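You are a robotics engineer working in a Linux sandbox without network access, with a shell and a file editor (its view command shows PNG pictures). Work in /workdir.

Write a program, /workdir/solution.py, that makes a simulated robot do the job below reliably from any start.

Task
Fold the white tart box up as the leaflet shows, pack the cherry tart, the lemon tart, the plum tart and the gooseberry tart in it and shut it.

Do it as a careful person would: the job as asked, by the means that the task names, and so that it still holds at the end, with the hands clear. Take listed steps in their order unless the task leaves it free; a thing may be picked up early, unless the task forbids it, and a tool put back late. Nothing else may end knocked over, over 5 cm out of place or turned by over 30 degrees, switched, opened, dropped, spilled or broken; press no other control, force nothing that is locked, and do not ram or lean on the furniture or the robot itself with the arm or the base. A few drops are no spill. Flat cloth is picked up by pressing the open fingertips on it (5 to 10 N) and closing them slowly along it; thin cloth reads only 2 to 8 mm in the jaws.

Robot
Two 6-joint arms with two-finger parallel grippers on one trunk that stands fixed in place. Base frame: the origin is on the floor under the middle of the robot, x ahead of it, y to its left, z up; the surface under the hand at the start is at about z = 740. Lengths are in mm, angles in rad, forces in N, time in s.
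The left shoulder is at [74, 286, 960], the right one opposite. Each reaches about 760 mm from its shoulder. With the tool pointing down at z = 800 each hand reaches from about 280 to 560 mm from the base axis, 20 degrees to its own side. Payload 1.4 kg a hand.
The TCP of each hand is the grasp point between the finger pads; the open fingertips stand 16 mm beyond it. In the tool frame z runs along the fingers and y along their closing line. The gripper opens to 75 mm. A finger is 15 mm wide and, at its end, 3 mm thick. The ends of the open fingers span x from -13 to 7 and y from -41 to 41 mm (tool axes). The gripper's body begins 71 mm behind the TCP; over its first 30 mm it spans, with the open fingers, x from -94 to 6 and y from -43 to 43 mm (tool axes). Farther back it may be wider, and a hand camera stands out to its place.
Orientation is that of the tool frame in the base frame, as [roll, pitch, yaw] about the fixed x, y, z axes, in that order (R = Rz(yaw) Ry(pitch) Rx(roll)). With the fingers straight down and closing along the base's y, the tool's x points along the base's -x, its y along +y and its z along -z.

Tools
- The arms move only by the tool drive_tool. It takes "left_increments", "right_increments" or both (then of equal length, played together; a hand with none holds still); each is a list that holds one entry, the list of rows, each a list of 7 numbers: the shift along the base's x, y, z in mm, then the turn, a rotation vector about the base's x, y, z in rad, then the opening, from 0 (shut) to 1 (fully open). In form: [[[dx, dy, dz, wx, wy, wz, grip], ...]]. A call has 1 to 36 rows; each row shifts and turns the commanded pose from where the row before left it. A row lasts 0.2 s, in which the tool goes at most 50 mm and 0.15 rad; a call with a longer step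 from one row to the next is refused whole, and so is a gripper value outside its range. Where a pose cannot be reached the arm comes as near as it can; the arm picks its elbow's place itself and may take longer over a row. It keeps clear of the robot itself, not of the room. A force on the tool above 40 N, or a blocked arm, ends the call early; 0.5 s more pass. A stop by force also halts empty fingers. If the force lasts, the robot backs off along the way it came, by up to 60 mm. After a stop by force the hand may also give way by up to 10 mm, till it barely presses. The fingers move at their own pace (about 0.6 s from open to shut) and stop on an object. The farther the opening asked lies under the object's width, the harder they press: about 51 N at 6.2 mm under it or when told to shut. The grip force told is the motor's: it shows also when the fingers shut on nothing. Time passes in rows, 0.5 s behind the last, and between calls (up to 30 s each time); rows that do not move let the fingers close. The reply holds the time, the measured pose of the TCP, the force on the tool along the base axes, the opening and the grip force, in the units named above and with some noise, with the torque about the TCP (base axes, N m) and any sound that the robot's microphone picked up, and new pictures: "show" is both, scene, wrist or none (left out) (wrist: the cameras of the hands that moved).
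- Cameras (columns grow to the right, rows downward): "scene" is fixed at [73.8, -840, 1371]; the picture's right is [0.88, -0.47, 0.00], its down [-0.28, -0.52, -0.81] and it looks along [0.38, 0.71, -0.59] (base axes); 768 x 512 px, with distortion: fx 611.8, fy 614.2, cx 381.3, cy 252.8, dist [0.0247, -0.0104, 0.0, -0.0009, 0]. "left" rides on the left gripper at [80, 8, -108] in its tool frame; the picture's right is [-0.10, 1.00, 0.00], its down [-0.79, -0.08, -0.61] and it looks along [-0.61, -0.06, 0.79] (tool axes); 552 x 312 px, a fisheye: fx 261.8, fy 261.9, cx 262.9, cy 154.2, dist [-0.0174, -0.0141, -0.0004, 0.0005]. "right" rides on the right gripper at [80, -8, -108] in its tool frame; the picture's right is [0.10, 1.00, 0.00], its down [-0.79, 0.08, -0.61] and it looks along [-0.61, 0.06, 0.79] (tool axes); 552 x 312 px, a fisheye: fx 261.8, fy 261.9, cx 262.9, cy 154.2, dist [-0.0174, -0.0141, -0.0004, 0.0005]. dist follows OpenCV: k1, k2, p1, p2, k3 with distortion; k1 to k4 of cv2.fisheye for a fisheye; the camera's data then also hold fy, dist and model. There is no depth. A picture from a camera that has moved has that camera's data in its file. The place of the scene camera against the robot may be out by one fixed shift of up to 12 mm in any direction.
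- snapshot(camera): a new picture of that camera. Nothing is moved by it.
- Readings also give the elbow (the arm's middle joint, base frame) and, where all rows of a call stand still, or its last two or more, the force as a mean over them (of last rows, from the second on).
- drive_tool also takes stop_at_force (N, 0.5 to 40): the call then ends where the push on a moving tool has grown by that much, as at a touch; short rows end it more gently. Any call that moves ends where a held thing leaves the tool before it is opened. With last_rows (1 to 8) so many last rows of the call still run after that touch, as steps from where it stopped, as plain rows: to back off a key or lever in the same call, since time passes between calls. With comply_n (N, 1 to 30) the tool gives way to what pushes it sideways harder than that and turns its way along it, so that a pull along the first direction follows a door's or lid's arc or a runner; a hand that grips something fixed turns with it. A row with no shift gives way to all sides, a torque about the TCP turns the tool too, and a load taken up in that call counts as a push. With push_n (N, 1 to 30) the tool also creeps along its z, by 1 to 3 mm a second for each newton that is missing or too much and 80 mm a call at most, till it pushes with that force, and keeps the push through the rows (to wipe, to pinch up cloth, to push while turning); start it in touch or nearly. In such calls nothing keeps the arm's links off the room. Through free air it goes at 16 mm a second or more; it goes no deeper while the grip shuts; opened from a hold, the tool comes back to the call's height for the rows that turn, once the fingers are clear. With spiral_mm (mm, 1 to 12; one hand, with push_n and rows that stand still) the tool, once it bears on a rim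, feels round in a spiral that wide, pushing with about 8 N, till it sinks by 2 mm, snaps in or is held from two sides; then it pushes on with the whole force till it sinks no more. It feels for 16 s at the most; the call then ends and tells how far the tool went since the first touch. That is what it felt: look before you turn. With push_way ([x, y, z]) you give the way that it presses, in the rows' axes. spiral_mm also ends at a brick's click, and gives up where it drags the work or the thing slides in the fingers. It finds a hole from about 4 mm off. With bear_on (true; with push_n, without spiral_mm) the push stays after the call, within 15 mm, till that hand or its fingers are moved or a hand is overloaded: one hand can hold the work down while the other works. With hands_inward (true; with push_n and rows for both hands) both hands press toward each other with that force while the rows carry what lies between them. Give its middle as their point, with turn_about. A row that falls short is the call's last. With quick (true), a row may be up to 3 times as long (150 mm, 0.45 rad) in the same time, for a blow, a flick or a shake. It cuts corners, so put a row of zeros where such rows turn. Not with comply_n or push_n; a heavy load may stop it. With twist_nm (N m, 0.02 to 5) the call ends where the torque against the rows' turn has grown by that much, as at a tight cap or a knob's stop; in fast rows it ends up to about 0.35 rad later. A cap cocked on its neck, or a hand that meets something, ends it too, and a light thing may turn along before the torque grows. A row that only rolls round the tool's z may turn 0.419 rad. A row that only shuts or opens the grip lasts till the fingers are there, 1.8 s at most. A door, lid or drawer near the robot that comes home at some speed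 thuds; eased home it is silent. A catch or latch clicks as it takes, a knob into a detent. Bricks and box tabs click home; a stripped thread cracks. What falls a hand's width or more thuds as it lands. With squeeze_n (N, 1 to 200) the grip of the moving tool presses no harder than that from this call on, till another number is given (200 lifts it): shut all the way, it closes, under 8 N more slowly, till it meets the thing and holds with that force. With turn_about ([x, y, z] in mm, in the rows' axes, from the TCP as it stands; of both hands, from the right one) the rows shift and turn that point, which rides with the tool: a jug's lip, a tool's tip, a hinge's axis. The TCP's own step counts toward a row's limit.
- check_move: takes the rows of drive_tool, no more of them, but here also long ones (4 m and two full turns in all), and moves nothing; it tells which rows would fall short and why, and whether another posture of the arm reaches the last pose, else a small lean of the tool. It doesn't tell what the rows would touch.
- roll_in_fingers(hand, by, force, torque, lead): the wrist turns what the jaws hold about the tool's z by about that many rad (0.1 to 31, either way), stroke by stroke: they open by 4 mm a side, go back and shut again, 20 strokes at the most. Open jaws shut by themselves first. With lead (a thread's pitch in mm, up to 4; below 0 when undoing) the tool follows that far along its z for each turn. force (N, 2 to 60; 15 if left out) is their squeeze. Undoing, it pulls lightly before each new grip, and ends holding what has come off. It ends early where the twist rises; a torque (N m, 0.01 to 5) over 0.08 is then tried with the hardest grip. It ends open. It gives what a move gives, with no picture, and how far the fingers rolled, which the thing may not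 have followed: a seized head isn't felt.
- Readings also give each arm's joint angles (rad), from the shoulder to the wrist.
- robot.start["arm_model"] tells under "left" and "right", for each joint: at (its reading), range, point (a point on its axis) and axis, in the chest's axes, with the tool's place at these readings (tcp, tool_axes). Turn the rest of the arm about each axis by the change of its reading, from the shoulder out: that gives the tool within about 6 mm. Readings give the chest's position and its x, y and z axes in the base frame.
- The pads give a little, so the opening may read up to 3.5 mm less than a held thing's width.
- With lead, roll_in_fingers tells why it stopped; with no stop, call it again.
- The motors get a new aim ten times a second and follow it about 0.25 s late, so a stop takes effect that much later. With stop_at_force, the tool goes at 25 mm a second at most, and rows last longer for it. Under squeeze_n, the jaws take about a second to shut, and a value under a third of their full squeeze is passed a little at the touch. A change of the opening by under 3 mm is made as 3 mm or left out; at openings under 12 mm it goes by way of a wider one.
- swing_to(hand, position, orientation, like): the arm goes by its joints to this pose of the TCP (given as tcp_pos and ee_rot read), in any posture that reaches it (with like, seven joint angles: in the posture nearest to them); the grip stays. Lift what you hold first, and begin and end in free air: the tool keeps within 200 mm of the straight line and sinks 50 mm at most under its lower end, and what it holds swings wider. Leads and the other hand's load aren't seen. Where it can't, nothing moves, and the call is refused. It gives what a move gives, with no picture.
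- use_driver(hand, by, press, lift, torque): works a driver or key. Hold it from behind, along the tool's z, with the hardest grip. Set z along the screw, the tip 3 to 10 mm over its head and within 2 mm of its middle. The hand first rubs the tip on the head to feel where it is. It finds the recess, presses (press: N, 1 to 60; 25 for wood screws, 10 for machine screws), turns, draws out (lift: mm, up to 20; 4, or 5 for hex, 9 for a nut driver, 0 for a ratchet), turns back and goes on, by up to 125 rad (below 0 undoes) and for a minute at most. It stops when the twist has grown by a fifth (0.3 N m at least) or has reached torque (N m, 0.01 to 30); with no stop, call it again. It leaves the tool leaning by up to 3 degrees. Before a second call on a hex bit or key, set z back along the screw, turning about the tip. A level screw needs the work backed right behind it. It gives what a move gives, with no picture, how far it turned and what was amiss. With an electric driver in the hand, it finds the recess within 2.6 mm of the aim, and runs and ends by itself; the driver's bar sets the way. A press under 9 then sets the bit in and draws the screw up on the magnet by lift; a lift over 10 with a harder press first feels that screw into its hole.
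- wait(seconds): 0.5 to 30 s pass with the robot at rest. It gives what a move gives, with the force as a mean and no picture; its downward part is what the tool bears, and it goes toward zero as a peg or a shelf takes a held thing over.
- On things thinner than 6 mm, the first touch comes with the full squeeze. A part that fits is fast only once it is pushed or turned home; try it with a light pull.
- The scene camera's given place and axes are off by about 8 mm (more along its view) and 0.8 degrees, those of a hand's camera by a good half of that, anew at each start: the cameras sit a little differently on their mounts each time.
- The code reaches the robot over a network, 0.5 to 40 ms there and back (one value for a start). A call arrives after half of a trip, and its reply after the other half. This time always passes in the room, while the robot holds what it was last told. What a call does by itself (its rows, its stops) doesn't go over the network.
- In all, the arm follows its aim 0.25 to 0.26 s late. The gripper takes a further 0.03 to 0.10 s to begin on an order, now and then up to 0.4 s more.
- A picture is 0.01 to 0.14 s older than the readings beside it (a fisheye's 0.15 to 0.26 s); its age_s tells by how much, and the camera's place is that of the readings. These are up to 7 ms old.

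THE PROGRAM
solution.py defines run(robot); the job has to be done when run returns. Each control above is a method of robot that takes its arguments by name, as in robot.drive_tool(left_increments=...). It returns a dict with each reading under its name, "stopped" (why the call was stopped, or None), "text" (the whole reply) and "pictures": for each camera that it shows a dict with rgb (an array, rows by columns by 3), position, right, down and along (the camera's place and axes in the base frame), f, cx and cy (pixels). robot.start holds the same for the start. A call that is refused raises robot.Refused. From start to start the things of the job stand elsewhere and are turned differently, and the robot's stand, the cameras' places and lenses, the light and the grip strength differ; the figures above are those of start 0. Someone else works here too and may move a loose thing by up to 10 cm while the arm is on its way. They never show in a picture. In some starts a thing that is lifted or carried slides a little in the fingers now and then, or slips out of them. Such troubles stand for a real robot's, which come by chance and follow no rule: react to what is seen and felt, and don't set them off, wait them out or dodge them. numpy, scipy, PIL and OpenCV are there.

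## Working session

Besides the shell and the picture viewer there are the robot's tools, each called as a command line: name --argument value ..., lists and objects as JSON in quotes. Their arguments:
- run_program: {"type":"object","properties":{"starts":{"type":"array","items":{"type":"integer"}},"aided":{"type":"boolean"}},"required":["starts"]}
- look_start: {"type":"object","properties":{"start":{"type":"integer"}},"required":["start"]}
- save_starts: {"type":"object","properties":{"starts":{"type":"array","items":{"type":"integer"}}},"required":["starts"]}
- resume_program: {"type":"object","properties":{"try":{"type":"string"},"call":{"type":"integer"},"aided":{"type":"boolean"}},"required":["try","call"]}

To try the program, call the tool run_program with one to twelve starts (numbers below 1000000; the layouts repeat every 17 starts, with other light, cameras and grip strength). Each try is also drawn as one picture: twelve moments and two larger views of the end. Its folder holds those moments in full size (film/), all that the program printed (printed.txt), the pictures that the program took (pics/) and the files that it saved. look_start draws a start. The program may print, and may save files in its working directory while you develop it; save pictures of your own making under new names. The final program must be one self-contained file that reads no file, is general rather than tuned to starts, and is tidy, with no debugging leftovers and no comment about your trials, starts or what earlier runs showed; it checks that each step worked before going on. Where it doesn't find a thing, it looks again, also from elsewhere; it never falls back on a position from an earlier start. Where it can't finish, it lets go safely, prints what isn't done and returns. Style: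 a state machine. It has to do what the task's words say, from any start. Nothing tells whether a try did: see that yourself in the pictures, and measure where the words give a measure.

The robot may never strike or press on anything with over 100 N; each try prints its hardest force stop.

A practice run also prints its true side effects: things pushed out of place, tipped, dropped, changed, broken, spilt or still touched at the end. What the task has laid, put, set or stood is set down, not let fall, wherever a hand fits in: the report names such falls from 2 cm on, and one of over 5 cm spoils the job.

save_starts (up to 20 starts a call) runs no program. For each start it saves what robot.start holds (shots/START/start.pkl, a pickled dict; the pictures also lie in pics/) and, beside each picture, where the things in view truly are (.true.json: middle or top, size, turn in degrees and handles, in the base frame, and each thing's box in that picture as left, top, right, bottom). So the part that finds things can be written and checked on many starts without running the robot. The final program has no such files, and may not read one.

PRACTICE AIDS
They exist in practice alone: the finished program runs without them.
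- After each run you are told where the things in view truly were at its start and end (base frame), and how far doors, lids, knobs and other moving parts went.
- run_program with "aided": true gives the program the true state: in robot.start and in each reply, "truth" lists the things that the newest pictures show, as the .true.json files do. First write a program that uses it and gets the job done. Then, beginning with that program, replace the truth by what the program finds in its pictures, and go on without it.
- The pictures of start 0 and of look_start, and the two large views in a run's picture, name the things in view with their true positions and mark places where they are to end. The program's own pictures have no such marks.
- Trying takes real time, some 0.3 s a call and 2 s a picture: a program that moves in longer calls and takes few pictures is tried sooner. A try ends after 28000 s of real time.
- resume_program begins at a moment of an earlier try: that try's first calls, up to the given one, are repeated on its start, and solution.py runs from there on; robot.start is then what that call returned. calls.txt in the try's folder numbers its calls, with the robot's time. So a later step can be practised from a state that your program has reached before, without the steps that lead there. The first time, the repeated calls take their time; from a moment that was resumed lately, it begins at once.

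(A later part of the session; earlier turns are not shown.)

```bash
cd /workdir; cat w/src/d_plan.py
```

```text
# ---------------------------------------------------------------- ways of working the card

def rest_angle(bent):
    """Where a crease comes to rest after it has been bent this far."""
    return max(0.0, 0.55 * bent - 5)


def fold_steps(length, inside, start, most, end):
    """Fold angle, roll and opening while the outer finger turns a panel over, the inner one standing `inside`."""
    height, roll, stuck, steps = length * sin(start), 0.0, True, []
    for angle in np.arange(start, end, 2.0):
        edge = vec(inside + length * cos(angle), length * sin(angle))
        on_face = np.degrees(np.arctan2(27 * sin(angle) + 1.5, inside + 27 * cos(angle)))
        if angle - roll < 90:
            stuck = stuck and np.hypot(*edge) > height + 5 and angle - roll <= 60
            if stuck:
                wanted = np.degrees(np.arctan2(edge[1], edge[0]) - np.arcsin(height / np.hypot(*edge)))
                if wanted > most and angle - roll < 50:
                    break
                stuck = wanted <= most
                roll = min(wanted, most)
            else:
                roll = min(most, max(roll, min(roll + 1.5, on_face)))
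            width = edge @ vec(cos(roll), sin(roll))
        else:
            roll = min(roll + 1.5, most, on_face)
            width = inside * sin(angle) / sin(angle - roll)
            if inside * sin(roll) / sin(angle - roll) < 14 or edge @ vec(cos(roll), sin(roll)) < 4:
                break
        steps.append((angle, roll, width + 1.5 * sin(min(angle, 90))))
    return steps


def reach_and_bend(box, name):
    """How far a panel reaches from its crease and how far it is bent; the rim counts with the inner wall."""
    names = ['rim', 'inner'] if name == 'rim' else [name]
    return sum(PANELS[n].length for n in names) - 3 * (name == 'rim'), sum(box[n] for n in names)


class Bite:
    """One hand across a crease: the inner finger pins the card down, the outer one turns the panel over."""

    def __init__(self, box, name, hand, along, flip, pitch, most):
        self.name, self.hand, self.variant = name, hand, (hand, along, flip, pitch, most)
        panel, (length, start) = PANELS[name], reach_and_bend(box, name)
        self.touched = [p.name for p in FOLDS if panel.index in p.chain] + [n for n in PANELS if 'ear' in n and name == 'rim']
        start = np.clip(start, 0, 80)
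        flat = start < 7
        out, axis = box.R @ panel.out, box.R @ panel.axis
        crease = box.at(panel.hinge * np.abs(panel.out) + along * np.abs(panel.axis) + Z * CARD)
        R = box.R @ ori(flip + 90 * abs(panel.out[0]), pitch)
        corner = 7 if pitch > 0 else -10
        if flat:
            R = turn(Z, 10 * np.sign(corner * np.cross(out, R[:, 0])[2])) @ R
        sense = np.sign(out @ R[:, 1])
        inside = min(OPEN - 4 - length * cos(start), length + 9)
        end = 149 if 'side' in name else 161
        steps = fold_steps(length, inside, start, min(most, 24) if flat and name != 'rim' else most, end)
        self.reached = steps[-1][0]
        pinning, self.squeeze, lead = (25, 17, 12) if flat else (19, 10, 8) if start < 50 else (14, 14, 3)

        def way(roll, width, asked, press=0.0, lift=0.0, share=1.0, aside=0.0):
            pin = Way(crease - (inside + 1.5 - aside) * out + lift * Z, turn(axis, roll) @ R, asked,
                      -press * Z - press * np.clip(0.22 - roll / 120, 0, 0.22) * out,
                      vec(corner, -sense * (width / 2 + 1.5), 16))
            return by_point(pin, pin.point * (1, 2 * share - 1, 1))

        dip, aside = -4.0 if flat else -1.0, 10 * sin(start)
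        self.hover = way(0, OPEN, OPEN, lift=max(45, length * sin(start) + 20), aside=aside)
        self.near = way(dip, OPEN, OPEN, lift=11, aside=aside)
        self.land = [way(dip, OPEN, OPEN, lift=5), way(dip, OPEN, OPEN, 5, share=0.6),
                     way(dip, OPEN, OPEN, pinning, share=0.85)]
        asked, marks = OPEN, steps[:1]
        for step in steps:
            if abs(step[1] - marks[-1][1]) > 3.5 or marks[-1][2] - step[2] > 3.5 or step is steps[-1]:
                marks.append(step)
        self.work = [way(dip * part, steps[0][2], steps[0][2] - min(less, lead), pinning, share=0.85) for part, less in (
            (1, 4), (0.95, 4), (0.9, 4), (0.8, 8), (0.65, 8), (0.5, 12), (0.35, 12), (0.2, 12))[::1 if flat else 3]]
        for angle, roll, width in marks:
            wanted = width - np.interp(angle - roll, (25, 80), (lead, 1))
            if wanted < asked - 3:
                asked = wanted
            self.work.append(way(roll, width, asked, pinning))
        self.axis, self.out, self.crease, self.sense, self.corner = axis, out, crease, sense, corner
        if inside > length + 4 and end > 160:
            self.reached, grip = 180, inside - 29
            self.work += [way(12, grip + 1, grip, 12, share=0.6), way(6, grip, grip, 16, share=0.3),
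                          way(2, grip, grip, 18, share=0.15), way(1, grip, grip, 18, share=0.15)]
            marks = [(0, 17, 64), (0, 23, grip + 14), (0, 23, grip + 4), (0, 16, grip - 4), (0, 6, grip - 8)]
        else:
            marks = marks[::-3][::-1]
        self.leave = [way(roll, min(OPEN, width + 8), min(OPEN, width + 8), 12) for _, roll, width in marks[::-1]]
        self.leave += [way(0, OPEN, OPEN, 8), way(0, OPEN, OPEN, lift=5), way(0, OPEN, OPEN, lift=15, aside=aside),
                       way(0, OPEN, OPEN, lift=72, aside=aside)]

    def ways(self):
        return [self.hover, self.near, self.land[-1]] + self.work[::-3] + self.leave[::2]


def bites(box, name):
    along = {'side': (0, -30, 30, -60, 60), 'wing': (-232, -208, -258), 'flap': (0, -40, 40), 'rim': (0, -10, 10)}
    pitches = (-5, 5) if reach_and_bend(box, name)[1] < 7 else (-5, 5, -20, 20)
    for most in (38, 33, 29):
        yield [Bite(box, name, *variant, most)
               for variant in itertools.product(HANDS, along[name.split()[-1]], (0, 180), pitches)]


class Hold:
    """Shut fingers press the carton down."""
    touched = ()

    def __init__(self, box, hand, v, yaw, pitch, roll, force=12):
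        self.hand, self.variant = hand, (hand, v, yaw, pitch, roll, force)
        R = box.R @ turn(X, roll) @ ori(yaw, pitch)
        way = lambda lift, press=0: Way(box.at(0, v, CARD + lift), R, 0, -press * Z, vec(7 if pitch > 0 else -3, 0, 16))
        self.hover, self.near, self.press = way(75), way(10), way(0, force)

    def ways(self):
        return [self.hover, self.press]


def holds(box, hand, places, force=12):
    side = 1 if hand == 'left' else -1
    return [Hold(box, hand, v, side * yaw, pitch, -side * roll, force)
            for v, yaw, pitch, roll in itertools.product(places, (-70, -35, 0, 35), (5, 20), (0, 15, 28))]


class Drag:
    """Shut fingers press on the carton and slide it over the table."""
    touched = ()

    def __init__(self, box, shift, twist, *variant):
        self.hand, self.variant = variant[0], variant
        first, *rest = (Hold(box.moved(shift * share, twist * share), *variant) for share in (0, 0.25, 0.5, 0.75, 1))
        self.hover, self.near, self.last = first.hover, first.near, rest[-1]
        self.work = [first.press._replace(force=-4 * Z), first.press._replace(force=-11 * Z)]
        for a, b in zip([first] + rest, rest):
            self.work.append(b.press._replace(force=-11 * Z + 5.5 * unit(b.press.at - a.press.at)))
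        self.leave = [self.last.press._replace(force=0 * Z), self.last.near, self.last.hover]

    def ways(self):
        return [self.hover, self.work[1], self.work[-1], self.last.hover]


class EarTwist:
    """The jaws take an ear by its upper edge and turn it about its crease."""

    def __init__(self, box, name, hand, flip, lean, upright, ahead):
        self.name, self.hand, self.variant = name, hand, (hand, flip, lean, upright, ahead)
        ear = PANELS[name]
        side = FOLDS[ear.parent - 1]
        self.touched = (name, side.name)
        down = -cos(lean) * side.out - sin(lean) * ear.out
        axes = np.array([np.cross(flip * Z, down), flip * Z, down]).T

        def way(angle, opening, lift=0.0, lead=0.0, stand=upright):
            at = box.placed(name, 132 * side.out + ear.hinge * Y + 33 * ear.out, {name: angle, side.name: stand})[0]
            R = box.placed(name, ear.hinge, {name: angle + lead, side.name: stand})[1] @ axes
            return Way(at + lift * Z, R, opening, point=vec(-4, 0, 0))

        first, stand = np.clip(box[name], 0, 90), box[side.name]
        self.hover, self.near = (way(first, OPEN, 60, ahead, stand), way(first, 36, 0, ahead, stand))
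        self.take = [way(first + ahead / 2, 0, 0, ahead / 2, stand)] * 6
        self.work = [way(angle, 0) for angle in np.linspace(first + ahead + 8, 152, 14)]
        self.leave = [way(angle, 0) for angle in (135, 120, 105, 90)] + [way(88, 30)] * 3 + [way(88, 30, 40),
                                                                                        way(88, OPEN, 60)]

    def ways(self):
        return [self.hover, self.near] + self.work[::-3] + self.leave[-1:]


def ear_twists(box, name):
    for ahead in (0, 18, 32):
        yield [EarTwist(box, name, *variant, ahead)
               for variant in itertools.product(HANDS, (1, -1), (0, 14, -14, 26), (78, 87))]


class Lift:
    """The jaws take a panel that stands up, and by it raise the wall that it hangs on."""

    def __init__(self, box, name, wall, hand, u, pitch):
        self.hand, self.variant = hand, (hand, u, pitch)
        self.touched = [p.name for p in FOLDS if INDEX[wall] in p.chain]
        panel = PANELS[name]
        high, least, weight = (62, 42, 4.5) if wall == 'front' else (66, 62, 1.5)

        def way(raised, bent, opening, out=0.0, pull=0.0):
            spot = u * X + panel.hinge * Y + (panel.length - 20 + out) * panel.out
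            at, R = box.placed(name, spot, {wall: raised, name: bent})
            normal = box.placed(wall, spot, {wall: raised})[1][:, 2]
            return Way(at, R @ turn(panel.axis, -90) @ ori(0, pitch), opening, pull * normal, np.zeros(3))

        first, bent = box[wall], box[name]
        self.rest, last = rest_angle(high), min(bent, 1.45 * least + 5)
        self.hover, self.near = way(first, bent, OPEN, 65), way(first, bent, 34)
        self.take = [way(first, bent, 0)] * 6
        self.work = [way(first + (high - first) * k, bent + (least - bent) * k, 0, pull=weight * min(1, 3 * k))
                     for k in np.linspace(0, 1, 8)[1:]]
        self.leave = [way(self.rest, last, opening, out) for opening, out in ((0, 0), (34, 0), (34, 0), (34, 0), (34, 45))]
        self.leave.append(way(self.rest, last, OPEN, 65))

    def ways(self):
        return [self.hover, self.near] + self.work[::-3] + self.leave[-1:]


def lifts(box, name, wall, hand):
    yield [Lift(box, name, wall, hand, u, pitch) for u in (0, -14, 14) for pitch in (5, 18, -10)]


class WallRoll:
    """One finger pushes the front wall upright, the other rolls the inner wall over the ears.

    The jaws then hold both walls together while the palm presses the tabs down into their slots.
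    """
    touched = ('front', 'rim', 'inner', 'near front ear', 'far front ear', 'near side', 'far side')

    def __init__(self, box, hand, u, pitch):
        self.hand, self.variant = hand, (hand, u, pitch)
        crease = PANELS['front'].hinge[1]

        def way(inward, z, opening, lean, push=(0, 0), pitch=pitch):
            tip = vec(7 if pitch > 0 else -10, -(opening / 2 + 1.5), 16)
            return Way(box.at(u, crease - inward, z), box.R @ turn(X, -lean) @ ori(0, pitch), opening,
                       box.R @ vec(0, -push[0], push[1]), tip)

        def behind(front, lean, push):
            return way(46.5 * cos(lean) - 48 * cos(front) - 2, 46.5 * sin(lean) + 48 * sin(front), 45, lean, push)

        front, tilt = box['front'], box['front'] + box['rim'] + box['inner'] - 90
        over = lambda a, off=42: way(off * sin(a) - 58 * cos(front), off * cos(a) + 1.5 + 58 * sin(front), 45, 42)
        self.hover, self.near = over(tilt - 14, 95)._replace(opening=OPEN), over(tilt - 22)
        self.roll = [over(a) for a in np.linspace(tilt, 45, 3)]
        self.roll += [behind(a, np.interp(a, (55, 83), (42, 28)), np.interp(a, (front, 65), (0, 4.5)) * vec(sin(a), cos(a)))
                      for a in np.linspace(front + 8, 83, 5)]
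        self.roll += [way(35, 58, 43, 18, (3, -5)), way(34, 49, 41, 12, (2, -10)), way(30, 40, 35, 10, (1, -14)),
                      way(25, 32, 28, 6, (0, -14)), way(18, 26, 19, 2, (0, -8))]
        self.pinch = [way(9.5, 24, 9.5, 0, (0, -4))._replace(opening=0)] * 8
        self.tilt = by_point(way(9.5, 30, 9.5, 0, pitch=-28)._replace(opening=0), PALM)
        self.press = [self.tilt._replace(at=self.tilt.at * (1, 1, 0) + (TABLE + 55) * Z, force=-f * Z) for f in (10, 21, 25)]
        self.leave = [self.tilt] + [self.tilt._replace(opening=30)] * 2 + [way(20, 72, 31, 0, pitch=-15), way(42, 110, OPEN, 0)]

    def ways(self):
        return [self.hover, self.near] + self.roll[::2] + self.pinch[:1] + self.press[-1:] + self.leave[-2:]


def wall_rolls(box):
    yield [WallRoll(box, 'left', -50, pitch) for pitch in (-5, 5, -15)]


class Shoehorn:
    """Slanted fingers hold the carton by the front wall's top and lead the flap in behind it."""
    touched = ('front', 'rim', 'inner', 'near front ear', 'far front ear')

    def __init__(self, box, hand, u, pitch, lean):
        self.hand, self.variant = hand, (hand, u, pitch, lean)
        R = box.R @ turn(X, -lean) @ ori(0, pitch)
        way = lambda v, z, press=0: Way(box.at(u, v, z), R, 0, press * box.R @ vec(0, -0.2, -1), vec(0, 3, 13))
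        self.hover, self.near, self.press = way(100, 100), way(81, 65), way(81, 55, 14)
        self.leave = [way(81, 55), way(92, 66), self.hover]

    def ways(self):
        return [self.hover, self.press]


class LidPush:
    """Shut fingers push the back wall upright from behind and the lid down."""
    touched = ('back', 'lid', 'flap', 'near wing', 'far wing')

    def __init__(self, box, hand, u, pitch):
        self.hand, self.variant = hand, (hand, u, pitch)

        def way(back, lid, along, lean, off=0.0, push=0.0, drag=0.0):
            at, R = box.placed('lid', vec(u, -135.8 - along, -1.5 - off), {'back': back, 'lid': lid})
            return Way(at, box.R @ turn(X, lean) @ ori(0, pitch), 0, R @ vec(0, -drag, push), vec(0, 3, 16))

        back, lid = box['back'], box['lid']
        self.near = way(back, lid, 178, 35, 25)
        self.hover = self.near._replace(at=self.near.at + box.R @ vec(0, -15, 70))
        self.work = [way(back + 4, lid, 152, 35, 14)] + [
            way(a, max(lid, 6), np.interp(a, (50, 90), (150, 125)), 35, np.interp(a, (40, 80), (14, 0)), 1.5)
            for a in np.linspace(back + 14, 88, 5)]
        self.work += [way(90, a, s, lean, 0, 230 / s) for a, s, lean in ((15, 100, 33), (27, 80, 28), (40, 72, 22))]
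        self.close = [way(91, a, 40 + 0.6 * a, 18, 0, 4, 1) for a in (52, 62, 70, 77, 83)]
        self.home = way(91, 90, 100, 18, 0, 9, 2.5)
        self.leave = [way(90, 90, 100, 18, off) for off in (0, 12, 60)]

    def ways(self):
        return [self.hover, self.near] + self.work[::2] + self.close[::2] + [self.home]
```

```bash
cd /workdir; cat w/src/e_job.py
```

```text
# ---------------------------------------------------------------- the job

def gap(a, b):
    """The least distance between the hulls of the two arms, each in several postures."""
    return (cdist(a.reshape(-1, 3), b.reshape(-1, 3))
            - np.tile(HULL_RADIUS, len(a))[:, None] - np.tile(HULL_RADIUS, len(b))).min()


class Job(Rig):

    def room(self, plan):
        """The least margin, roughly in mm, that a plan keeps to the arm's limits, the robot's plate and the carton."""
        arm, least, hulls, told = self.arms[plan.hand], 40, [], []
        for way in plan.ways():
            q, torque, room = arm.solve(way)
            least = min(least, room)
            if least < 0:
                return least
            hulls.append(arm.hull(q, way.opening))
            told += [arm.hull(q + torque / SERVO, way.opening)] if torque.any() else []
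        plan.hulls = np.array(hulls + told)
        plate = np.hypot(np.maximum(plan.hulls[..., 0] - 155, 0), np.maximum(np.abs(plan.hulls[..., 2] - 850) - 15, 0))
        return min(least, (plate - HULL_RADIUS).min(), self.box.gap(np.array(hulls), plan.touched) + 10)

    def choose(self, groups, enough=12):
        """The roomiest plan of the first group that has one with room enough."""
        best, most = None, 0
        for group in groups:
            for plan in group:
                room = self.room(plan)
                if room > most:
                    best, most = plan, room
            if most > enough:
                break
        if not best:
            raise Trouble('the carton is out of reach')
        return best

    def choose_pair(self, helpers, groups, enough=12):
        """Plans for a helping hand and a working hand that leave room for each other."""
        best, most, ranked = None, 0, {}
        rank = lambda plans, n: sorted((x for x in ((self.room(p), p) for p in plans) if x[0] > 0), key=lambda x: -x[0])[:n]
        for group in groups:
            for room, plan in rank(group, 6):
                hand = other(plan.hand)
                if hand not in ranked:
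                    ranked[hand] = rank(helpers(hand), 100)
                for spare, helper in ranked[hand]:
                    least = min(room, spare, gap(helper.hulls, plan.hulls))
                    if least > most:
                        best, most = (helper, plan), least
            if most > enough:
                break
        if not best:
            raise Trouble('the carton is out of reach')
        print('pair %.0f' % most, best[0].variant, best[1].variant)
        return best

    def park(self, hand):
        if self.arms[hand].tcp[2] < 950 or self.arms[hand].tcp[1] * self.arms[hand].side < 350:
            self.go({hand: Way(vec(290, 400 * self.arms[hand].side, 960), ori(0, 10), OPEN)})

    def above(self, hand, way, height=110):
        """The way point lifted clear of the carton, and drawn back as far as the arm needs for that."""
        way = way._replace(at=way.at + Z * max(0, TABLE + height - way.at[2]))
        inward = unit((self.arms[hand].root - way.at) * (1, 1, 0))
        for back in range(0, 100, 10):
            drawn = way._replace(at=way.at + back * inward, R=turn(np.cross(Z, inward), back / 4) @ way.R)
            if self.arms[hand].solve(drawn)[2] > 6:
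                return drawn
        return way

    def go(self, goals):
        now = {h: self.arms[h].here(goals[h].point) for h in goals}
        if any(np.linalg.norm(now[h].at - g.at) > 45 or np.linalg.norm(rotvec(now[h].R @ g.R.T)) > 0.5
               for h, g in goals.items()):
            self.swing({h: self.above(h, now[h]) for h in goals})
            self.swing({h: self.above(h, g) for h, g in goals.items()})
        self.follow({h: [g, g] for h, g in goals.items()})

    def back_off(self, goals):
        """Takes hands that were stopped into free air, and finds out where their commands stand."""
        self.swing(goals)
        self.settle(goals)

    def look(self, hand, ranges=None):
        """Takes a picture and finds the carton in it; the folds in `ranges` may lie anywhere between two angles."""
        box, view = self.box, self.view(hand)
        before = box.origin, box.R
        for attempt in range(2):
            if attempt:
                box.search({hand: view}, 70, 16)
                ranges = {name: (0, high) for name, (_, high) in (ranges or {}).items()}
            if ranges:
                box.scan(hand, view, ranges)
            self.q = box.see_carton(hand, view)
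            if self.q > GOOD_FIT:
                return True
        box.origin, box.R = before
        return False

    def survey(self, ranges=None, reach=140, twist=28):
        """Finds the carton anew, from high up and with both cameras."""
        box = self.box
        for x, y in ((400, 190), (340, 230), (440, 170)):
            self.go({h: Way(vec(x, box.at(0, -60, 0)[1] + y * a.side, 960), ori(-10 * a.side), OPEN)
                     for h, a in self.arms.items()})
            views = {h: self.view(h) for h in HANDS}
            box.search(views, reach, twist)
            found = False
            for h in HANDS:
                if ranges:
                    box.scan(h, views[h], ranges)
                found |= box.see_carton(h, views[h]) > GOOD_FIT
            if found:
                return
        raise Trouble('the carton is not to be seen')

    def find_blank(self):
        self.survey(reach=200, twist=44)
        for hand, v in (('right', -150), ('left', 20)):
            self.park(other(hand))
            for yaw, height in ((25, 110), (-15, 60)):
                self.go({hand: Way(self.box.at(-30, v, height), self.box.R @ ori(yaw * self.arms[hand].side, 10), OPEN)})
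                self.look(hand)

    def crease(self, name, wanted):
        """Bites a panel over again and again, until it stands up by itself."""
        box, plan, ranges = self.box, None, None
        for _ in range(12):
            plan = plan and Bite(box, name, *plan.variant)
            if not plan or self.room(plan) < 12:
                plan = self.choose(bites(box, name))
            hand = plan.hand
            self.park(other(hand))
            self.go({hand: plan.hover})
            if not self.look(hand, ranges):
                self.note(name)
                self.survey(ranges)
                continue
            self.note(name)
            start = reach_and_bend(box, name)[1]
            if start > wanted:
                return
            plan, ranges = Bite(box, name, *plan.variant), None
            if self.room(plan) < 0:
                continue
            self.follow({hand: [plan.hover]})
            self.settle({hand: plan.near})
            bent = self.follow({hand: plan.land}, step=8) and self.trace(plan, squeeze_n=plan.squeeze)
            if bent and (plan.reached > 120 or name == 'rim'):
                self.robot.wait(seconds=25)
            if not (bent and self.follow({hand: plan.leave}, step=10, squeeze_n=200)):
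                self.back_off({hand: plan.leave[-1]})
            box.loosen(shift=5, yaw=2, folds=0.5)
            if name == 'rim':
                box.expect('rim', 0.1 * rest_angle(plan.reached), 3)
                box.expect('inner', 0.9 * rest_angle(plan.reached), 8)
                ranges = {'inner': (-3, box['inner'] + 18)}
            else:
                box.expect(name, max(start, rest_angle(plan.reached)), 10)
                ranges = {name: (max(start - 6, 0), box[name] + 18)}
        raise Trouble('the %s does not stand up' % name)

    def hold(self, plan):
        self.go({plan.hand: plan.hover})
        self.look(plan.hand)
        plan = Hold(self.box, *plan.variant)
        self.follow({plan.hand: [plan.hover, plan.near]})
        self.follow({plan.hand: [plan.press._replace(force=-4 * Z), plan.press]}, step=6)
        return plan

    def release(self, plan):
        self.follow({plan.hand: [plan.near._replace(at=plan.press.at), plan.near, plan.hover]}, step=20)

    def drag(self, shift, twist=0):
        box = self.box
        drags = lambda hand: [Drag(box, shift, twist, *hold.variant)
                              for hold in holds(box, hand, [20 if hand == 'left' else -215])]
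        plans = self.choose_pair(drags, [drags('left')])
        self.go({p.hand: p.hover for p in plans})
        self.follow({p.hand: [p.near] for p in plans})
        self.follow({p.hand: p.work for p in plans}, step=7)
        self.follow({p.hand: p.leave for p in plans}, step=20)
        goal = box.moved(shift, twist)
        box.origin, box.R = goal.origin, goal.R
        box.loosen(shift=8, yaw=3)
        for hand in HANDS:
            self.look(hand)

    def fold_ear(self, name):
        box = self.box
        hold, plan = self.choose_pair(lambda hand: holds(box, hand, (40, 112, 170) if hand == 'left' else (-40, -120, -230)),
                                      ear_twists(box, name))
        hand = plan.hand
        self.park(hand)
        hold = self.hold(hold)
        self.go({hand: plan.hover})
        self.look(hand)
        self.note(name)
        plan = EarTwist(box, name, *plan.variant)
        self.follow({hand: [plan.hover, plan.near._replace(at=plan.near.at + 30 * Z)]})
        self.settle({hand: plan.near})
        self.follow({hand: plan.take + plan.work}, step=10, squeeze_n=28)
        self.robot.peek(box)
        self.robot.wait(seconds=20)
        self.follow({hand: plan.leave}, step=12, squeeze_n=200)
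        box.loosen(shift=3, yaw=1.5, folds=1)
        box.expect(name, 85, 10)
        self.look(hand, {name: (30, 110)})
        self.release(hold)
        self.note(name)

    def roll_wall(self):
        box = self.box
        hold, plan = self.choose_pair(lambda hand: holds(box, hand, (-30, -50), 17), wall_rolls(box))
        hand = plan.hand
        self.park(hand)
        hold = self.hold(hold)
        self.go({hand: plan.hover})
        self.look(hand)
        self.note('inner')
        plan = WallRoll(box, *plan.variant)
        self.follow({hand: [plan.hover._replace(opening=45)] * 2})
        self.settle({hand: plan.near})
        self.clicks = 0
        going = (self.push_along(hand, plan.roll, 16, squeeze_n=28)
                 and self.follow({hand: plan.pinch}, step=8, squeeze_n=28)
                 and self.follow({hand: [plan.tilt] + plan.press[:2]}, step=8, twist=0.06))
        for press, squeeze in ((1, 9), (2, 9), (2, 5), (2, 30), (2, 4)):
            print(self.arms[hand].shortfall(plan.press[press])[0], self.arms[hand].opening, end=' '); self.robot.peek()
            if going and self.clicks < 2:
                going = self.follow({hand: [plan.press[press]] * 4}, squeeze_n=squeeze)
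            else:
                break
        if not (going and self.follow({hand: plan.leave}, step=12, squeeze_n=200)):
            self.back_off({hand: plan.leave[-1]})
        for name, angle in (('front', 90), ('rim', 82), ('inner', 98), ('near side', 88), ('far side', 88),
                            ('near front ear', 90), ('far front ear', 90)):
            box.expect(name, angle, 2)
        box.loosen(shift=3, yaw=1.5)
        self.look(hand)
        self.release(hold)
        self.note('front')

    def lift(self, name, wall, hand):
        box = self.box
        places = (-30, -50) if hand == 'left' else (20, 35)
        hold, plan = self.choose_pair(lambda hand: holds(box, hand, places, 15), lifts(box, name, wall, hand))
        self.park(hand)
        hold = self.hold(hold)
        self.go({hand: plan.hover})
        self.look(hand)
        self.note(name)
        plan = Lift(box, name, wall, *plan.variant)
        self.follow({hand: [plan.hover, blend(plan.near, plan.hover, 0.55)]})
        self.settle({hand: plan.near})
        self.follow({hand: plan.take + plan.work}, step=10, squeeze_n=28)
        self.robot.peek(box)
        self.robot.wait(seconds=15)
        self.follow({hand: plan.leave}, step=12, squeeze_n=200)
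        box.loosen(shift=3, yaw=1.5, folds=2)
        box.expect(wall, plan.rest, 8)
        box.expect(name, box[name], 8)
        self.look(hand, {wall: (12, 48), name: (box[name] - 24, box[name] + 9)})
        self.release(hold)
        self.note(wall)
```

```bash
cd /workdir; cat w/src/b_see.py
```

```text
# ---------------------------------------------------------------- the carton

CARD = 3.0


def mirrored(half):
    return half + [(-u, v) for u, v in half[::-1]]


def blank():
    """Each panel's parent, the way it points from its crease, and its outline in the flat blank.

    The carton's frame has its origin in the middle of the floor, u across it and v toward the front wall.
    """
    panels = {
        'floor': (None, (0, 0), mirrored([(81.5, -84.8), (81.5, 88.2)])),
        'front': ('floor', (0, 1), mirrored([(81, 88.2), (81, 139.2)])),
        'rim': ('front', (0, 1), mirrored([(80, 139.2), (80, 146.3)])),
        'inner': ('rim', (0, 1), mirrored([(79.5, 146.3), (77, 196.5), (61.5, 196.5), (60, 199.6),
                                           (29.5, 199.6), (28, 196.5)])),
        'back': ('floor', (0, -1), mirrored([(81, -84.8), (81, -135.8)])),
        'lid': ('back', (0, -1), mirrored([(77.5, -135.8), (77.5, -298.8)])),
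        'flap': ('lid', (0, -1), mirrored([(73, -298.8), (61.3, -342.3)]))}
    for name, s in (('near', -1), ('far', 1)):
        side = name + ' side'
        for part, parent, out, outline in (
                (' side', 'floor', (s, 0), [(81.5, 85), (133.6, 85), (133.6, -81.3), (81.5, -81.3)]),
                (' front ear', side, (0, 1), [(84, 85), (84, 145.5), (122.3, 145.5), (132, 126), (132, 85)]),
                (' back ear', side, (0, -1), [(84, -81.3), (84, -139.3), (122, -139.3), (131.7, -119), (131.7, -81.3)]),
                (' wing', 'lid', (s, 0), [(77.5, -292), (121.3, -275.3), (121.3, -189), (110, -168), (101, -156.5),
                                          (92, -147.5), (84, -143.3), (77.5, -141.5)])):
            panels[name + part] = parent, out, [(s * u, v) for u, v in outline]
    return panels


class Panel:
    def __init__(self, name, parent, out, outline):
        self.name, self.index, self.parent = name, INDEX[name], INDEX.get(parent)
        self.outline = np.c_[outline, np.zeros(len(outline))]
        self.out = vec(*out, 0)
        self.hinge = self.outline[0]
        self.axis = np.cross(self.out, Z)
        self.length = ((self.outline - self.hinge) @ self.out).max()
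        self.chain = {self.index} | (PANELS[parent].chain if parent else set())

    def holds(self, spots):
        a = self.outline[:, None]
        b = np.roll(a, -1, 0)
        u, v = spots[:, 0], spots[:, 1]
        cut = a[..., 0] + (v - a[..., 1]) * (b[..., 0] - a[..., 0]) / (b[..., 1] - a[..., 1] + 1e-12)
        return (((a[..., 1] > v) != (b[..., 1] > v)) & (u < cut)).sum(0) % 2 == 1


INDEX = {name: i for i, name in enumerate(blank())}
PANELS = {}
for _name, _spec in blank().items():
    PANELS[_name] = Panel(_name, *_spec)
FOLDS = list(PANELS.values())[1:]
MOVES = np.array([[i in p.chain for i in range(len(PANELS))] for p in PANELS.values()], float)
CUT, CREASE, SLOT = range(3)


def panel_frames(angles):
    """Turn and shift that take each panel from the flat blank to its place at these fold angles."""
    R, t = np.tile(np.eye(3), (len(PANELS), 1, 1)), np.tile(Z * CARD / 2, (len(PANELS), 1))
    for p in FOLDS:
        R[p.index] = R[p.parent] @ turn(p.axis, angles[p.index])
        t[p.index] = t[p.parent] + (R[p.parent] - R[p.index]) @ p.hinge
    return R, t


def edge_marks(step=7.0):
    """Spots along all cuts, creases and slots: panel, kind, place, direction and outward normal."""
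    marks = [(0, SLOT, s * u, 82, 0, *X, *Y) for s in (-1, 1) for u in range(33, 58, 6)]
    for p in PANELS.values():
        ends = np.roll(p.outline, -1, 0)
        sense = np.sign(np.cross(p.outline, ends)[:, 2].sum())
        for a, b in zip(p.outline, ends):
            n = round(np.linalg.norm(b - a) / step)
            for x in (a + (b - a) * (k + 0.5) / n for k in range(n)):
                if not any(c.parent == p.index and abs((x - c.hinge) @ c.out) < 0.1
                           and (x - c.outline[0]) @ (x - c.outline[-1]) < 0 for c in FOLDS):
                    creased = p.parent is not None and abs((x - p.hinge) @ p.out) < 0.1
                    marks.append((p.index, CREASE if creased else CUT, *x, *unit(b - a),
                                  *np.cross(unit(b - a), Z) * sense))
    marks = np.array(marks)
    return marks[:, 0].astype(int), marks[:, 1].astype(int), marks[:, 2:5], marks[:, 5:8], marks[:, 8:]


OWNER, KIND, SPOT, ALONG, OUTWARD = edge_marks()


def first_hit(frames, eye, spots):
    """For rays from the eye through the spots: the panel met first (or -1), and how far on, the spot being at 1."""
    depth, who = np.full(len(spots), np.inf), np.full(len(spots), -1)
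    for p, R, t in zip(PANELS.values(), *frames):
        e, d = (eye - t) @ R, (spots - eye) @ R
        k = (np.sign(e[2]) * CARD / 2 - e[2]) / np.where(np.abs(d[:, 2]) < 1e-9, 1e-9, d[:, 2])
        hit = (k > 0) & (k < depth) & p.holds(e + k[:, None] * d)
        depth[hit], who[hit] = k[hit], p.index
    return who, depth


# ---------------------------------------------------------------- pictures

OUTLINE, OVERLAP, GROOVE, BEND, RAW = range(5)
EDGE_NOISE = vec(0.6, 1.2, 1.0, 1.5, 0.8)
FINGER_ENDS = np.array([vec(6, -40, 17), vec(6, 40, 17)])
Edges = namedtuple('Edges', 'mark spot look place across pixel normal')


class View:
    """A picture from a hand's fisheye camera."""

    def __init__(self, picture):
        self.rgb = picture['rgb']
        self.focal, self.centre = vec(picture['f'], picture['fy']), vec(picture['cx'], picture['cy'])
        self.dist = picture['dist']
        log = np.log(cv2.GaussianBlur(self.rgb.astype(np.float32), (0, 0), 0.7) + 4)
        lum, warm = log.mean(2), log[..., 0] - log[..., 2]
        bright = lum > np.percentile(lum, 88)
        lum, warm = lum - np.median(lum[bright]), warm - np.percentile(warm[bright], 30)
        self.light = np.exp(lum)
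        self.card = np.clip((0.5 - warm) / 0.25, 0, 1) * np.clip((lum + 0.95) / 0.3, 0, 1)
        robot = cv2.morphologyEx(np.uint8((lum < -0.75) & (warm < 0.3)), cv2.MORPH_OPEN, np.ones((5, 5)))
        self.hidden = np.float32(cv2.dilate(robot, np.ones((7, 7))))

    def spread(self, angle):
        k, a = self.dist, np.minimum(angle * angle, 2.6)
        return 1 + a * (k[0] + a * (k[1] + a * (k[2] + a * k[3])))

    def project(self, c):
        r = np.hypot(c[..., 0], c[..., 1]) + 1e-9
        angle = np.arctan2(r, c[..., 2])
        return c[..., :2] * (angle * self.spread(angle) / r)[..., None] * self.focal + self.centre

    def rays(self, pixels):
        m = (pixels - self.centre) / self.focal
        angle = r = np.linalg.norm(m, axis=-1, keepdims=True) + 1e-9
        for _ in range(8):
            angle = r / self.spread(angle)
        return np.concatenate([m * np.sin(angle) / r, np.cos(angle)], -1)

    @staticmethod
    def sample(image, pixels, outside=0):
        grid = np.float32(pixels).reshape(-1, pixels.shape[-2], 2)
        return cv2.remap(np.float32(image), grid, None, cv2.INTER_LINEAR,
                         borderValue=outside).reshape(pixels.shape[:-1])

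    def finger_end(self, guess):
        """The pixel of a dark fingertip's end, if it stands against something light."""
        x0, y0 = int(guess[0]) - 30, int(guess[1]) - 32
        patch = cv2.resize(np.float32(self.rgb[y0:y0 + 75, x0:x0 + 60, 0]), None, fx=4, fy=4,
                           interpolation=cv2.INTER_CUBIC)
        dark = np.percentile(patch[-40:], 15)
        level = dark * 1.3 + 5
        for _ in range(2):
            mask = cv2.morphologyEx(np.uint8(patch < level), cv2.MORPH_OPEN, np.ones((5, 5)))
            count, labels, stats, _ = cv2.connectedComponentsWithStats(mask)
            k = 1 + np.argmax(stats[1:, 4]) if count > 1 else 0
            top = stats[k, 1]
            if top < 24:
                return None
            x = np.nonzero(labels[top:top + 8] == k)[1].mean()
            behind = np.median(patch[top - 20:top - 8, max(int(x) - 10, 0):int(x) + 10])
            level = (dark + behind) / 2
        end = vec(x0 + (x + 0.5) / 4 - 0.5, y0 + top / 4 - 0.5)
        return end if behind > 2 * dark and self.card[int(end[1]) - 5, int(end[0])] > 0.7 else None

    def edges(self, R, eye, angles, in_picture=True):
        """The carton's edges that a camera with axes R at `eye` (both in the carton's frame) should show."""
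        frames = panel_frames(angles)
        placed = lambda v: np.einsum('nij,nj->ni', frames[0][OWNER], v)
        dot = lambda a, b: (a * b).sum(1)
        along, outward, face = placed(ALONG), placed(OUTWARD), frames[0][OWNER][:, :, 2]
        place = placed(SPOT) + frames[1][OWNER]
        ray = unit(place - eye)
        across = unit(np.cross(along, ray))
        across *= np.sign(dot(across, outward))[:, None]
        lip = np.outer(-np.sign(dot(ray, face)), Z * CARD / 2)
        place = place + placed(lip)
        far = np.linalg.norm(place - eye, axis=1)
        depth = first_hit(frames, eye, place - 0.6 * outward)[1]
        seen = (1 - depth) * far < 3 + CARD / np.maximum(np.abs(dot(ray, face)), 0.15)
        step = across * far[:, None] / self.focal[0]
        behind, depth = first_hit(frames, eye, place + 2 * step)
        free = (behind < 0) & (first_hit(frames, eye, place + 5 * step)[0] < 0)
        flat = (np.abs(angles[OWNER]) < 17) | (KIND == SLOT)
        raw = (KIND == CUT) & (-dot(ray, outward) * CARD * self.focal[0] / far > 1.2)
        look = np.select([free, raw, KIND == CUT, flat], [OUTLINE, RAW, OVERLAP, GROOVE], BEND)
        seen &= ~((look == OVERLAP) & (((depth - 1) * far < 6) | (behind < 0))) & (np.abs(dot(ray, along)) < 0.95)
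        seen &= (look != RAW) | ((depth - 1) * far > 5)
        pixel = self.project((place - eye) @ R)
        normal = unit(self.project((place + along - eye) @ R) - pixel)[:, ::-1] * (-1, 1)
        normal *= np.sign(dot(self.project((place + across - eye) @ R) - pixel, normal))[:, None]
        if in_picture:
            seen &= self.sample(self.hidden, pixel, 1) < 0.5
        return Edges(*(a[seen] for a in (np.arange(len(seen)), SPOT + lip, look, place, across, pixel, normal)))

    def evidence(self, edges, reach):
        """Up to four offsets across each edge at which the picture shows such an edge, and how clearly."""
        line = edges.pixel[:, None] + np.arange(-reach - 4, reach + 5)[:, None] * edges.normal[:, None]
        aside = (edges.normal[:, ::-1] * (2, -2))[:, None]

        def profile(image, outside=0):
            values = sum(self.sample(image, line + j * aside, outside) for j in (-1, 0, 1)) / 3
            return lambda j: values[:, 4 + j:values.shape[1] - 4 + j]
        light, card, hidden = profile(self.light), profile(self.card), profile(self.hidden, 1)
        level = np.maximum(light(-2), light(2)) + 1e-3
        drop = (light(-1) - light(1)) / level
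        outline = drop.clip(0) * (card(-3) - card(3)).clip(0, 1) / 0.15
        overlap = np.abs(drop) * np.maximum(card(-3), card(3)) / 0.06
        groove = (np.minimum(light(-4), light(4)) - light(0)).clip(0) / level * np.minimum(card(-4), card(4)) / 0.05
        raw = drop.clip(0) * card(-3) / 0.15
        sign = np.choose(edges.look[:, None], [outline, overlap, groove, np.maximum(overlap, groove), raw])
        sign *= hidden(0) < 0.1
        a, b, c = sign[:, :-2], sign[:, 1:-1], sign[:, 2:]
        peaks = np.where((b > a) & (b >= c), b, 0)
        best = np.argsort(-peaks, 1)[:, :4]
        a, b, c, peaks = (np.take_along_axis(x, best, 1) for x in (a, b, c, peaks))
        offset = best + 1 - reach + 0.5 * (a - c) / np.minimum(a - 2 * b + c, -1e-6)
        return offset.clip(-reach, reach), np.tanh(peaks) ** 2

    def fit(self, R0, eye0, angles0, spread, unsure=()):
        """Fits the camera's turn and shift and the fold angles, whose prior covariance is `spread`.

        Gives the change, the information that the picture holds, the edges and how well each was matched.
        """
        y, prior = np.zeros(len(spread)), np.linalg.inv(spread)
        for reach in (40, 20, 10, 6, 4):
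            R, eye, angles = rot(y[:3]) @ R0, eye0 + y[3:6], angles0 + y[6:]
            edges = self.edges(R, eye, angles)
            if len(edges.mark) < 10:
                return 0 * y, 0 * prior, edges, np.zeros(len(edges.mark))
            offset, clarity = self.evidence(edges, reach)
            clarity[MOVES[OWNER[edges.mark]][:, list(unsure)].any(1)] = 0
            slope = np.stack([((self.project((edges.place + d - eye) @ R) - edges.pixel) * edges.normal).sum(1)
                              for d in np.eye(3) / 10], 1) * 10
            J = np.c_[-np.cross(edges.place - eye, slope), -slope, MOVES[OWNER[edges.mark]]]
            J[:, 6] = 0
            for p, Rp, tp in zip(FOLDS, *(f[1:] for f in panel_frames(angles))):
                swing = np.cross(Rp @ p.axis, edges.place - Rp @ p.hinge - tp)
                J[:, 6 + p.index] *= np.radians((swing * slope).sum(1))
            step, doubt = np.zeros(len(y)), np.sqrt(np.einsum('ni,ij,nj->n', J, spread, J))
            for width in reach * vec(0.6, 0.45, 0.35, 0.25, 0.2):
                sigma = np.hypot(EDGE_NOISE[edges.look], np.minimum(width, doubt))
                miss = offset - (J @ step)[:, None]
                odds = clarity * np.exp(-0.5 * (miss / sigma[:, None]) ** 2)
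                weight = odds.sum(1) / (odds.sum(1) + 0.08) / sigma ** 2 / 3
                miss = (odds * miss).sum(1) / (odds.sum(1) + 1e-9)
                info = J.T @ (J * weight[:, None])
                step = step + np.linalg.solve(info + prior, J.T @ (weight * miss) - prior @ (y + step))
            y = y + step
        return y, info, edges, (clarity * (np.abs(offset - (J @ step)[:, None]) < 2)).max(1)


# ---------------------------------------------------------------- keeping track

ARM_DOUBT = np.r_[[0.04] * 6, [0.002] * 3, [0.004] * 3, [0.01] * 3, [4.5] * 3]
BOX, ANGLES = 36, 42
GOOD_FIT = 0.62


class Tracker:
    """A Kalman filter over the arms' errors, the carton's pose and its fold angles.

    An arm's errors are its joints' offsets, their play, and the turn and shift of its camera on the mount.
    """

    def __init__(self, arms, start):
        self.arms = arms
        self.origin, self.R = vec(420, 50, TABLE), np.eye(3)
        self.angles = np.zeros(len(PANELS))
        self.P = np.diag(np.r_[ARM_DOUBT, ARM_DOUBT, [1e-4] * 3, [0.3] * 3, [0.3] * len(PANELS)] ** 2)
        self.last_q = {h: arms[h].q for h in HANDS}
        self.fingers_seen = dict.fromkeys(HANDS, 0)
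        self.mount = {}
        for h in HANDS:
            arm, p = arms[h], start['pictures'][h]
            axes = Rotation.from_matrix(np.array([p['right'], p['down'], p['along']]).T).as_matrix()
            self.mount[h] = arm.axes.T @ axes, arm.axes.T @ (p['position'] - arm.tcp)

    def __getitem__(self, name):
        return self.angles[INDEX[name]]

    def at(self, *spot):
        return self.origin + self.R @ np.hstack(spot)

    def placed(self, name, spot, folds=()):
        """Where a spot of the flat blank lies, and how its panel is turned, with some folds set to other angles."""
        angles = self.angles.copy()
        for fold, angle in dict(folds).items():
            angles[INDEX[fold]] = angle
        R, t = (f[INDEX[name]] for f in panel_frames(angles))
        return self.at(R @ spot + t), self.R @ R

    def moved(self, shift, twist):
        """The carton as it would lie after a shift and a twist."""
        twin = copy.copy(self)
        twin.origin, twin.R = self.origin + shift, turn(Z, twist) @ self.R
        return twin

    def gap(self, spheres, skipped):
        """The least distance from a hand's hull to the panels that stand up."""
        least = np.inf
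        local = (spheres - self.origin) @ self.R
        for p, R, t in zip(PANELS.values(), *panel_frames(self.angles)):
            if p.name not in skipped and (p.outline @ R[2] + t[2]).max() > 10:
                c = (local - t) @ R
                away = np.linalg.norm(c - c.clip(p.outline.min(0), p.outline.max(0)), axis=-1)
                least = min(least, (away - HULL_RADIUS).min())
        return least

    def expect(self, name, angle, doubt):
        i = ANGLES + INDEX[name]
        self.angles[INDEX[name]] = angle
        self.P[i] = self.P[:, i] = 0
        self.P[i, i] = doubt ** 2

    def loosen(self, shift=0.0, yaw=0.0, folds=0.0):
        self.P[BOX:, BOX:] += np.diag(np.r_[0, 0, np.radians(yaw), shift, shift, 0, [folds] * len(PANELS)] ** 2)

    def camera_in_tool(self, hand):
        (axes, eye), errors = self.mount[hand], self.arms[hand].errors
        return rot(errors[12:15]) @ axes, eye + errors[15:]

    def camera(self, hand):
        """The camera's axes and place in the base frame."""
        arm = self.arms[hand]
        tcp, R = arm.forward(arm.true_joints())[:2]
        axes, eye = self.camera_in_tool(hand)
        return R @ axes, tcp + R @ eye

    def local(self, hand):
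        axes, eye = self.camera(hand)
        return self.R.T @ axes, self.R.T @ (eye - self.origin)

    def correct(self, change):
        for k, h in enumerate(HANDS):
            self.arms[h].errors += change[18 * k:18 * k + 18]
        self.R = rot(change[BOX:BOX + 3]) @ self.R
        self.origin = self.origin + change[BOX + 3:ANGLES]
        self.angles = self.angles + change[ANGLES:]

    def forget_play(self, hand):
        """The play in the joints is drawn anew, the more so the farther the arm has gone."""
        arm, k = self.arms[hand], 18 * HANDS.index(hand)
        play = slice(k + 6, k + 12)
        keep = 0.97 * np.exp(-np.linalg.norm(arm.q - self.last_q[hand]) / 0.8)
        self.last_q[hand] = arm.q
        arm.errors[6:12] *= keep
        self.P[play] *= keep
        self.P[:, play] *= keep
        self.P[play, play] += (1 - keep ** 2) * np.diag(ARM_DOUBT[6:12] ** 2)

    def see_fingers(self, hand, view):
        """Ties the camera to the fingertips, where both show clearly."""
        if self.fingers_seen[hand] >= 3 or self.arms[hand].opening < OPEN - 1:
            return
        axes, eye = self.camera_in_tool(hand)
        show = lambda d: view.project((FINGER_ENDS - eye - d[3:]) @ rot(d[:3]) @ axes).ravel()
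        expected = show(np.zeros(6))
        ends = [view.finger_end(p) for p in expected.reshape(2, 2)]
        if any(e is None for e in ends):
            return
        H, k = np.zeros((4, len(self.P))), 18 * HANDS.index(hand)
        H[:, k + 12:k + 18] = np.array([show(d) - expected for d in np.eye(6) / 1000]).T * 1000
        miss, S = np.ravel(ends) - expected, H @ self.P @ H.T + np.eye(4) * 0.7 ** 2
        if miss @ np.linalg.solve(S, miss) < 16:
            gain = self.P @ H.T @ np.linalg.inv(S)
            self.correct(gain @ miss)
            self.P -= gain @ S @ gain.T
            self.fingers_seen[hand] += 1

    def sensitivity(self, hand):
        """How the camera's pose in the carton's frame, and the fold angles, follow from the state."""
        arm, k = self.arms[hand], 18 * HANDS.index(hand)
        _, R, points, axes = arm.forward(arm.true_joints())
        eye = self.camera(hand)[1]
        H = np.zeros((6 + len(PANELS), len(self.P)))
        H[:6, k:k + 6] = H[:6, k + 6:k + 12] = np.r_[axes.T, np.cross(axes, eye - points).T]
        H[:3, k + 12:k + 15] = H[3:6, k + 15:k + 18] = R
        H[:6, BOX:ANGLES] = -np.eye(6)
        H[3:6, BOX:BOX + 3] = -np.cross(np.eye(3), eye - self.origin).T
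        H[:3], H[3:6] = self.R.T @ H[:3], self.R.T @ H[3:6]
        H[6:, ANGLES:] = np.eye(len(PANELS))
        return H

    def scan(self, hand, view, ranges):
        """Tries each doubtful fold through its range of angles, and keeps the one that the picture bears out."""
        H = self.sensitivity(hand)
        R, eye = self.local(hand)
        y = view.fit(R, eye, self.angles, H @ self.P @ H.T, unsure=[INDEX[name] for name in ranges])[0]
        R, eye = rot(y[:3]) @ R, eye + y[3:6]
        for name, (low, high) in ranges.items():
            i, angles, scores = INDEX[name], self.angles + y[6:], {}
            for angles[i] in np.arange(low, high + 1, 3.0):
                edges = view.edges(R, eye, angles)
                offset, clarity = view.evidence(edges, 6)
                match = (clarity * np.exp(-0.5 * (offset / 2.5) ** 2)).max(1)
                scores[angles[i]] = np.where(edges.look == OUTLINE, match - 0.5, (match - 0.3) / 2).sum()
            self.expect(name, max(scores, key=scores.get), 3)
            self.scores = scores

    def see_carton(self, hand, view):
        """Fits the carton to a picture and takes the fit in if it is good; gives the share of outline matched."""
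        H = self.sensitivity(hand)
        S = H @ self.P @ H.T
        y, info, edges, matched = view.fit(*self.local(hand), self.angles, S)
        clear = np.isin(edges.look, (OUTLINE, RAW))
        ways = [clear & (np.abs(ALONG[edges.mark, k]) > 0.6) for k in (0, 1)]
        share = min((matched[w].sum() + 1.5) / (w.sum() + 3) for w in ways)
        self.last = edges, matched, y, info
        if share > GOOD_FIT:
            gain = self.P @ H.T @ np.linalg.inv(S)
            self.correct(gain @ y)
            self.P -= gain @ (S - np.linalg.inv(np.linalg.inv(S) + info)) @ gain.T
            self.P = (self.P + self.P.T) / 2
        return share

    def search(self, views, reach, twist, step=10.0):
        """Moves the carton to where, within this reach and twist, its outline best parts light from dark."""
        shifts = np.arange(-reach, reach + 1, step)
        shifts = np.array([vec(u, v, 0) for u in shifts for v in shifts])
        twists = np.arange(-twist, twist + 1, 4.0)
        score = np.zeros((len(twists), len(shifts)))
        for hand, view in views.items():
            R, eye = self.local(hand)
            edges = view.edges(R, eye, self.angles, in_picture=False)
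            pick = np.flatnonzero(edges.look == OUTLINE)[::3]
            spots = np.r_[edges.place[pick] - 12 * edges.across[pick], edges.place[pick] + 12 * edges.across[pick]]
            lightness = cv2.blur((2 * view.card - 1) * (1 - view.hidden), (5, 5))
            for row, angle in zip(score, twists):
                seen = view.sample(lightness, view.project(((spots @ turn(Z, angle).T - eye) @ R)[None]
                                                           + (shifts @ R)[:, None]))
                row += np.minimum(seen[:, :len(pick)], -seen[:, len(pick):]).sum(1)
        i, j = np.unravel_index(np.argmax(score), score.shape)
        self.origin, self.R = self.at(shifts[j]), self.R @ turn(Z, twists[i])
        self.loosen(shift=10, yaw=3)
```

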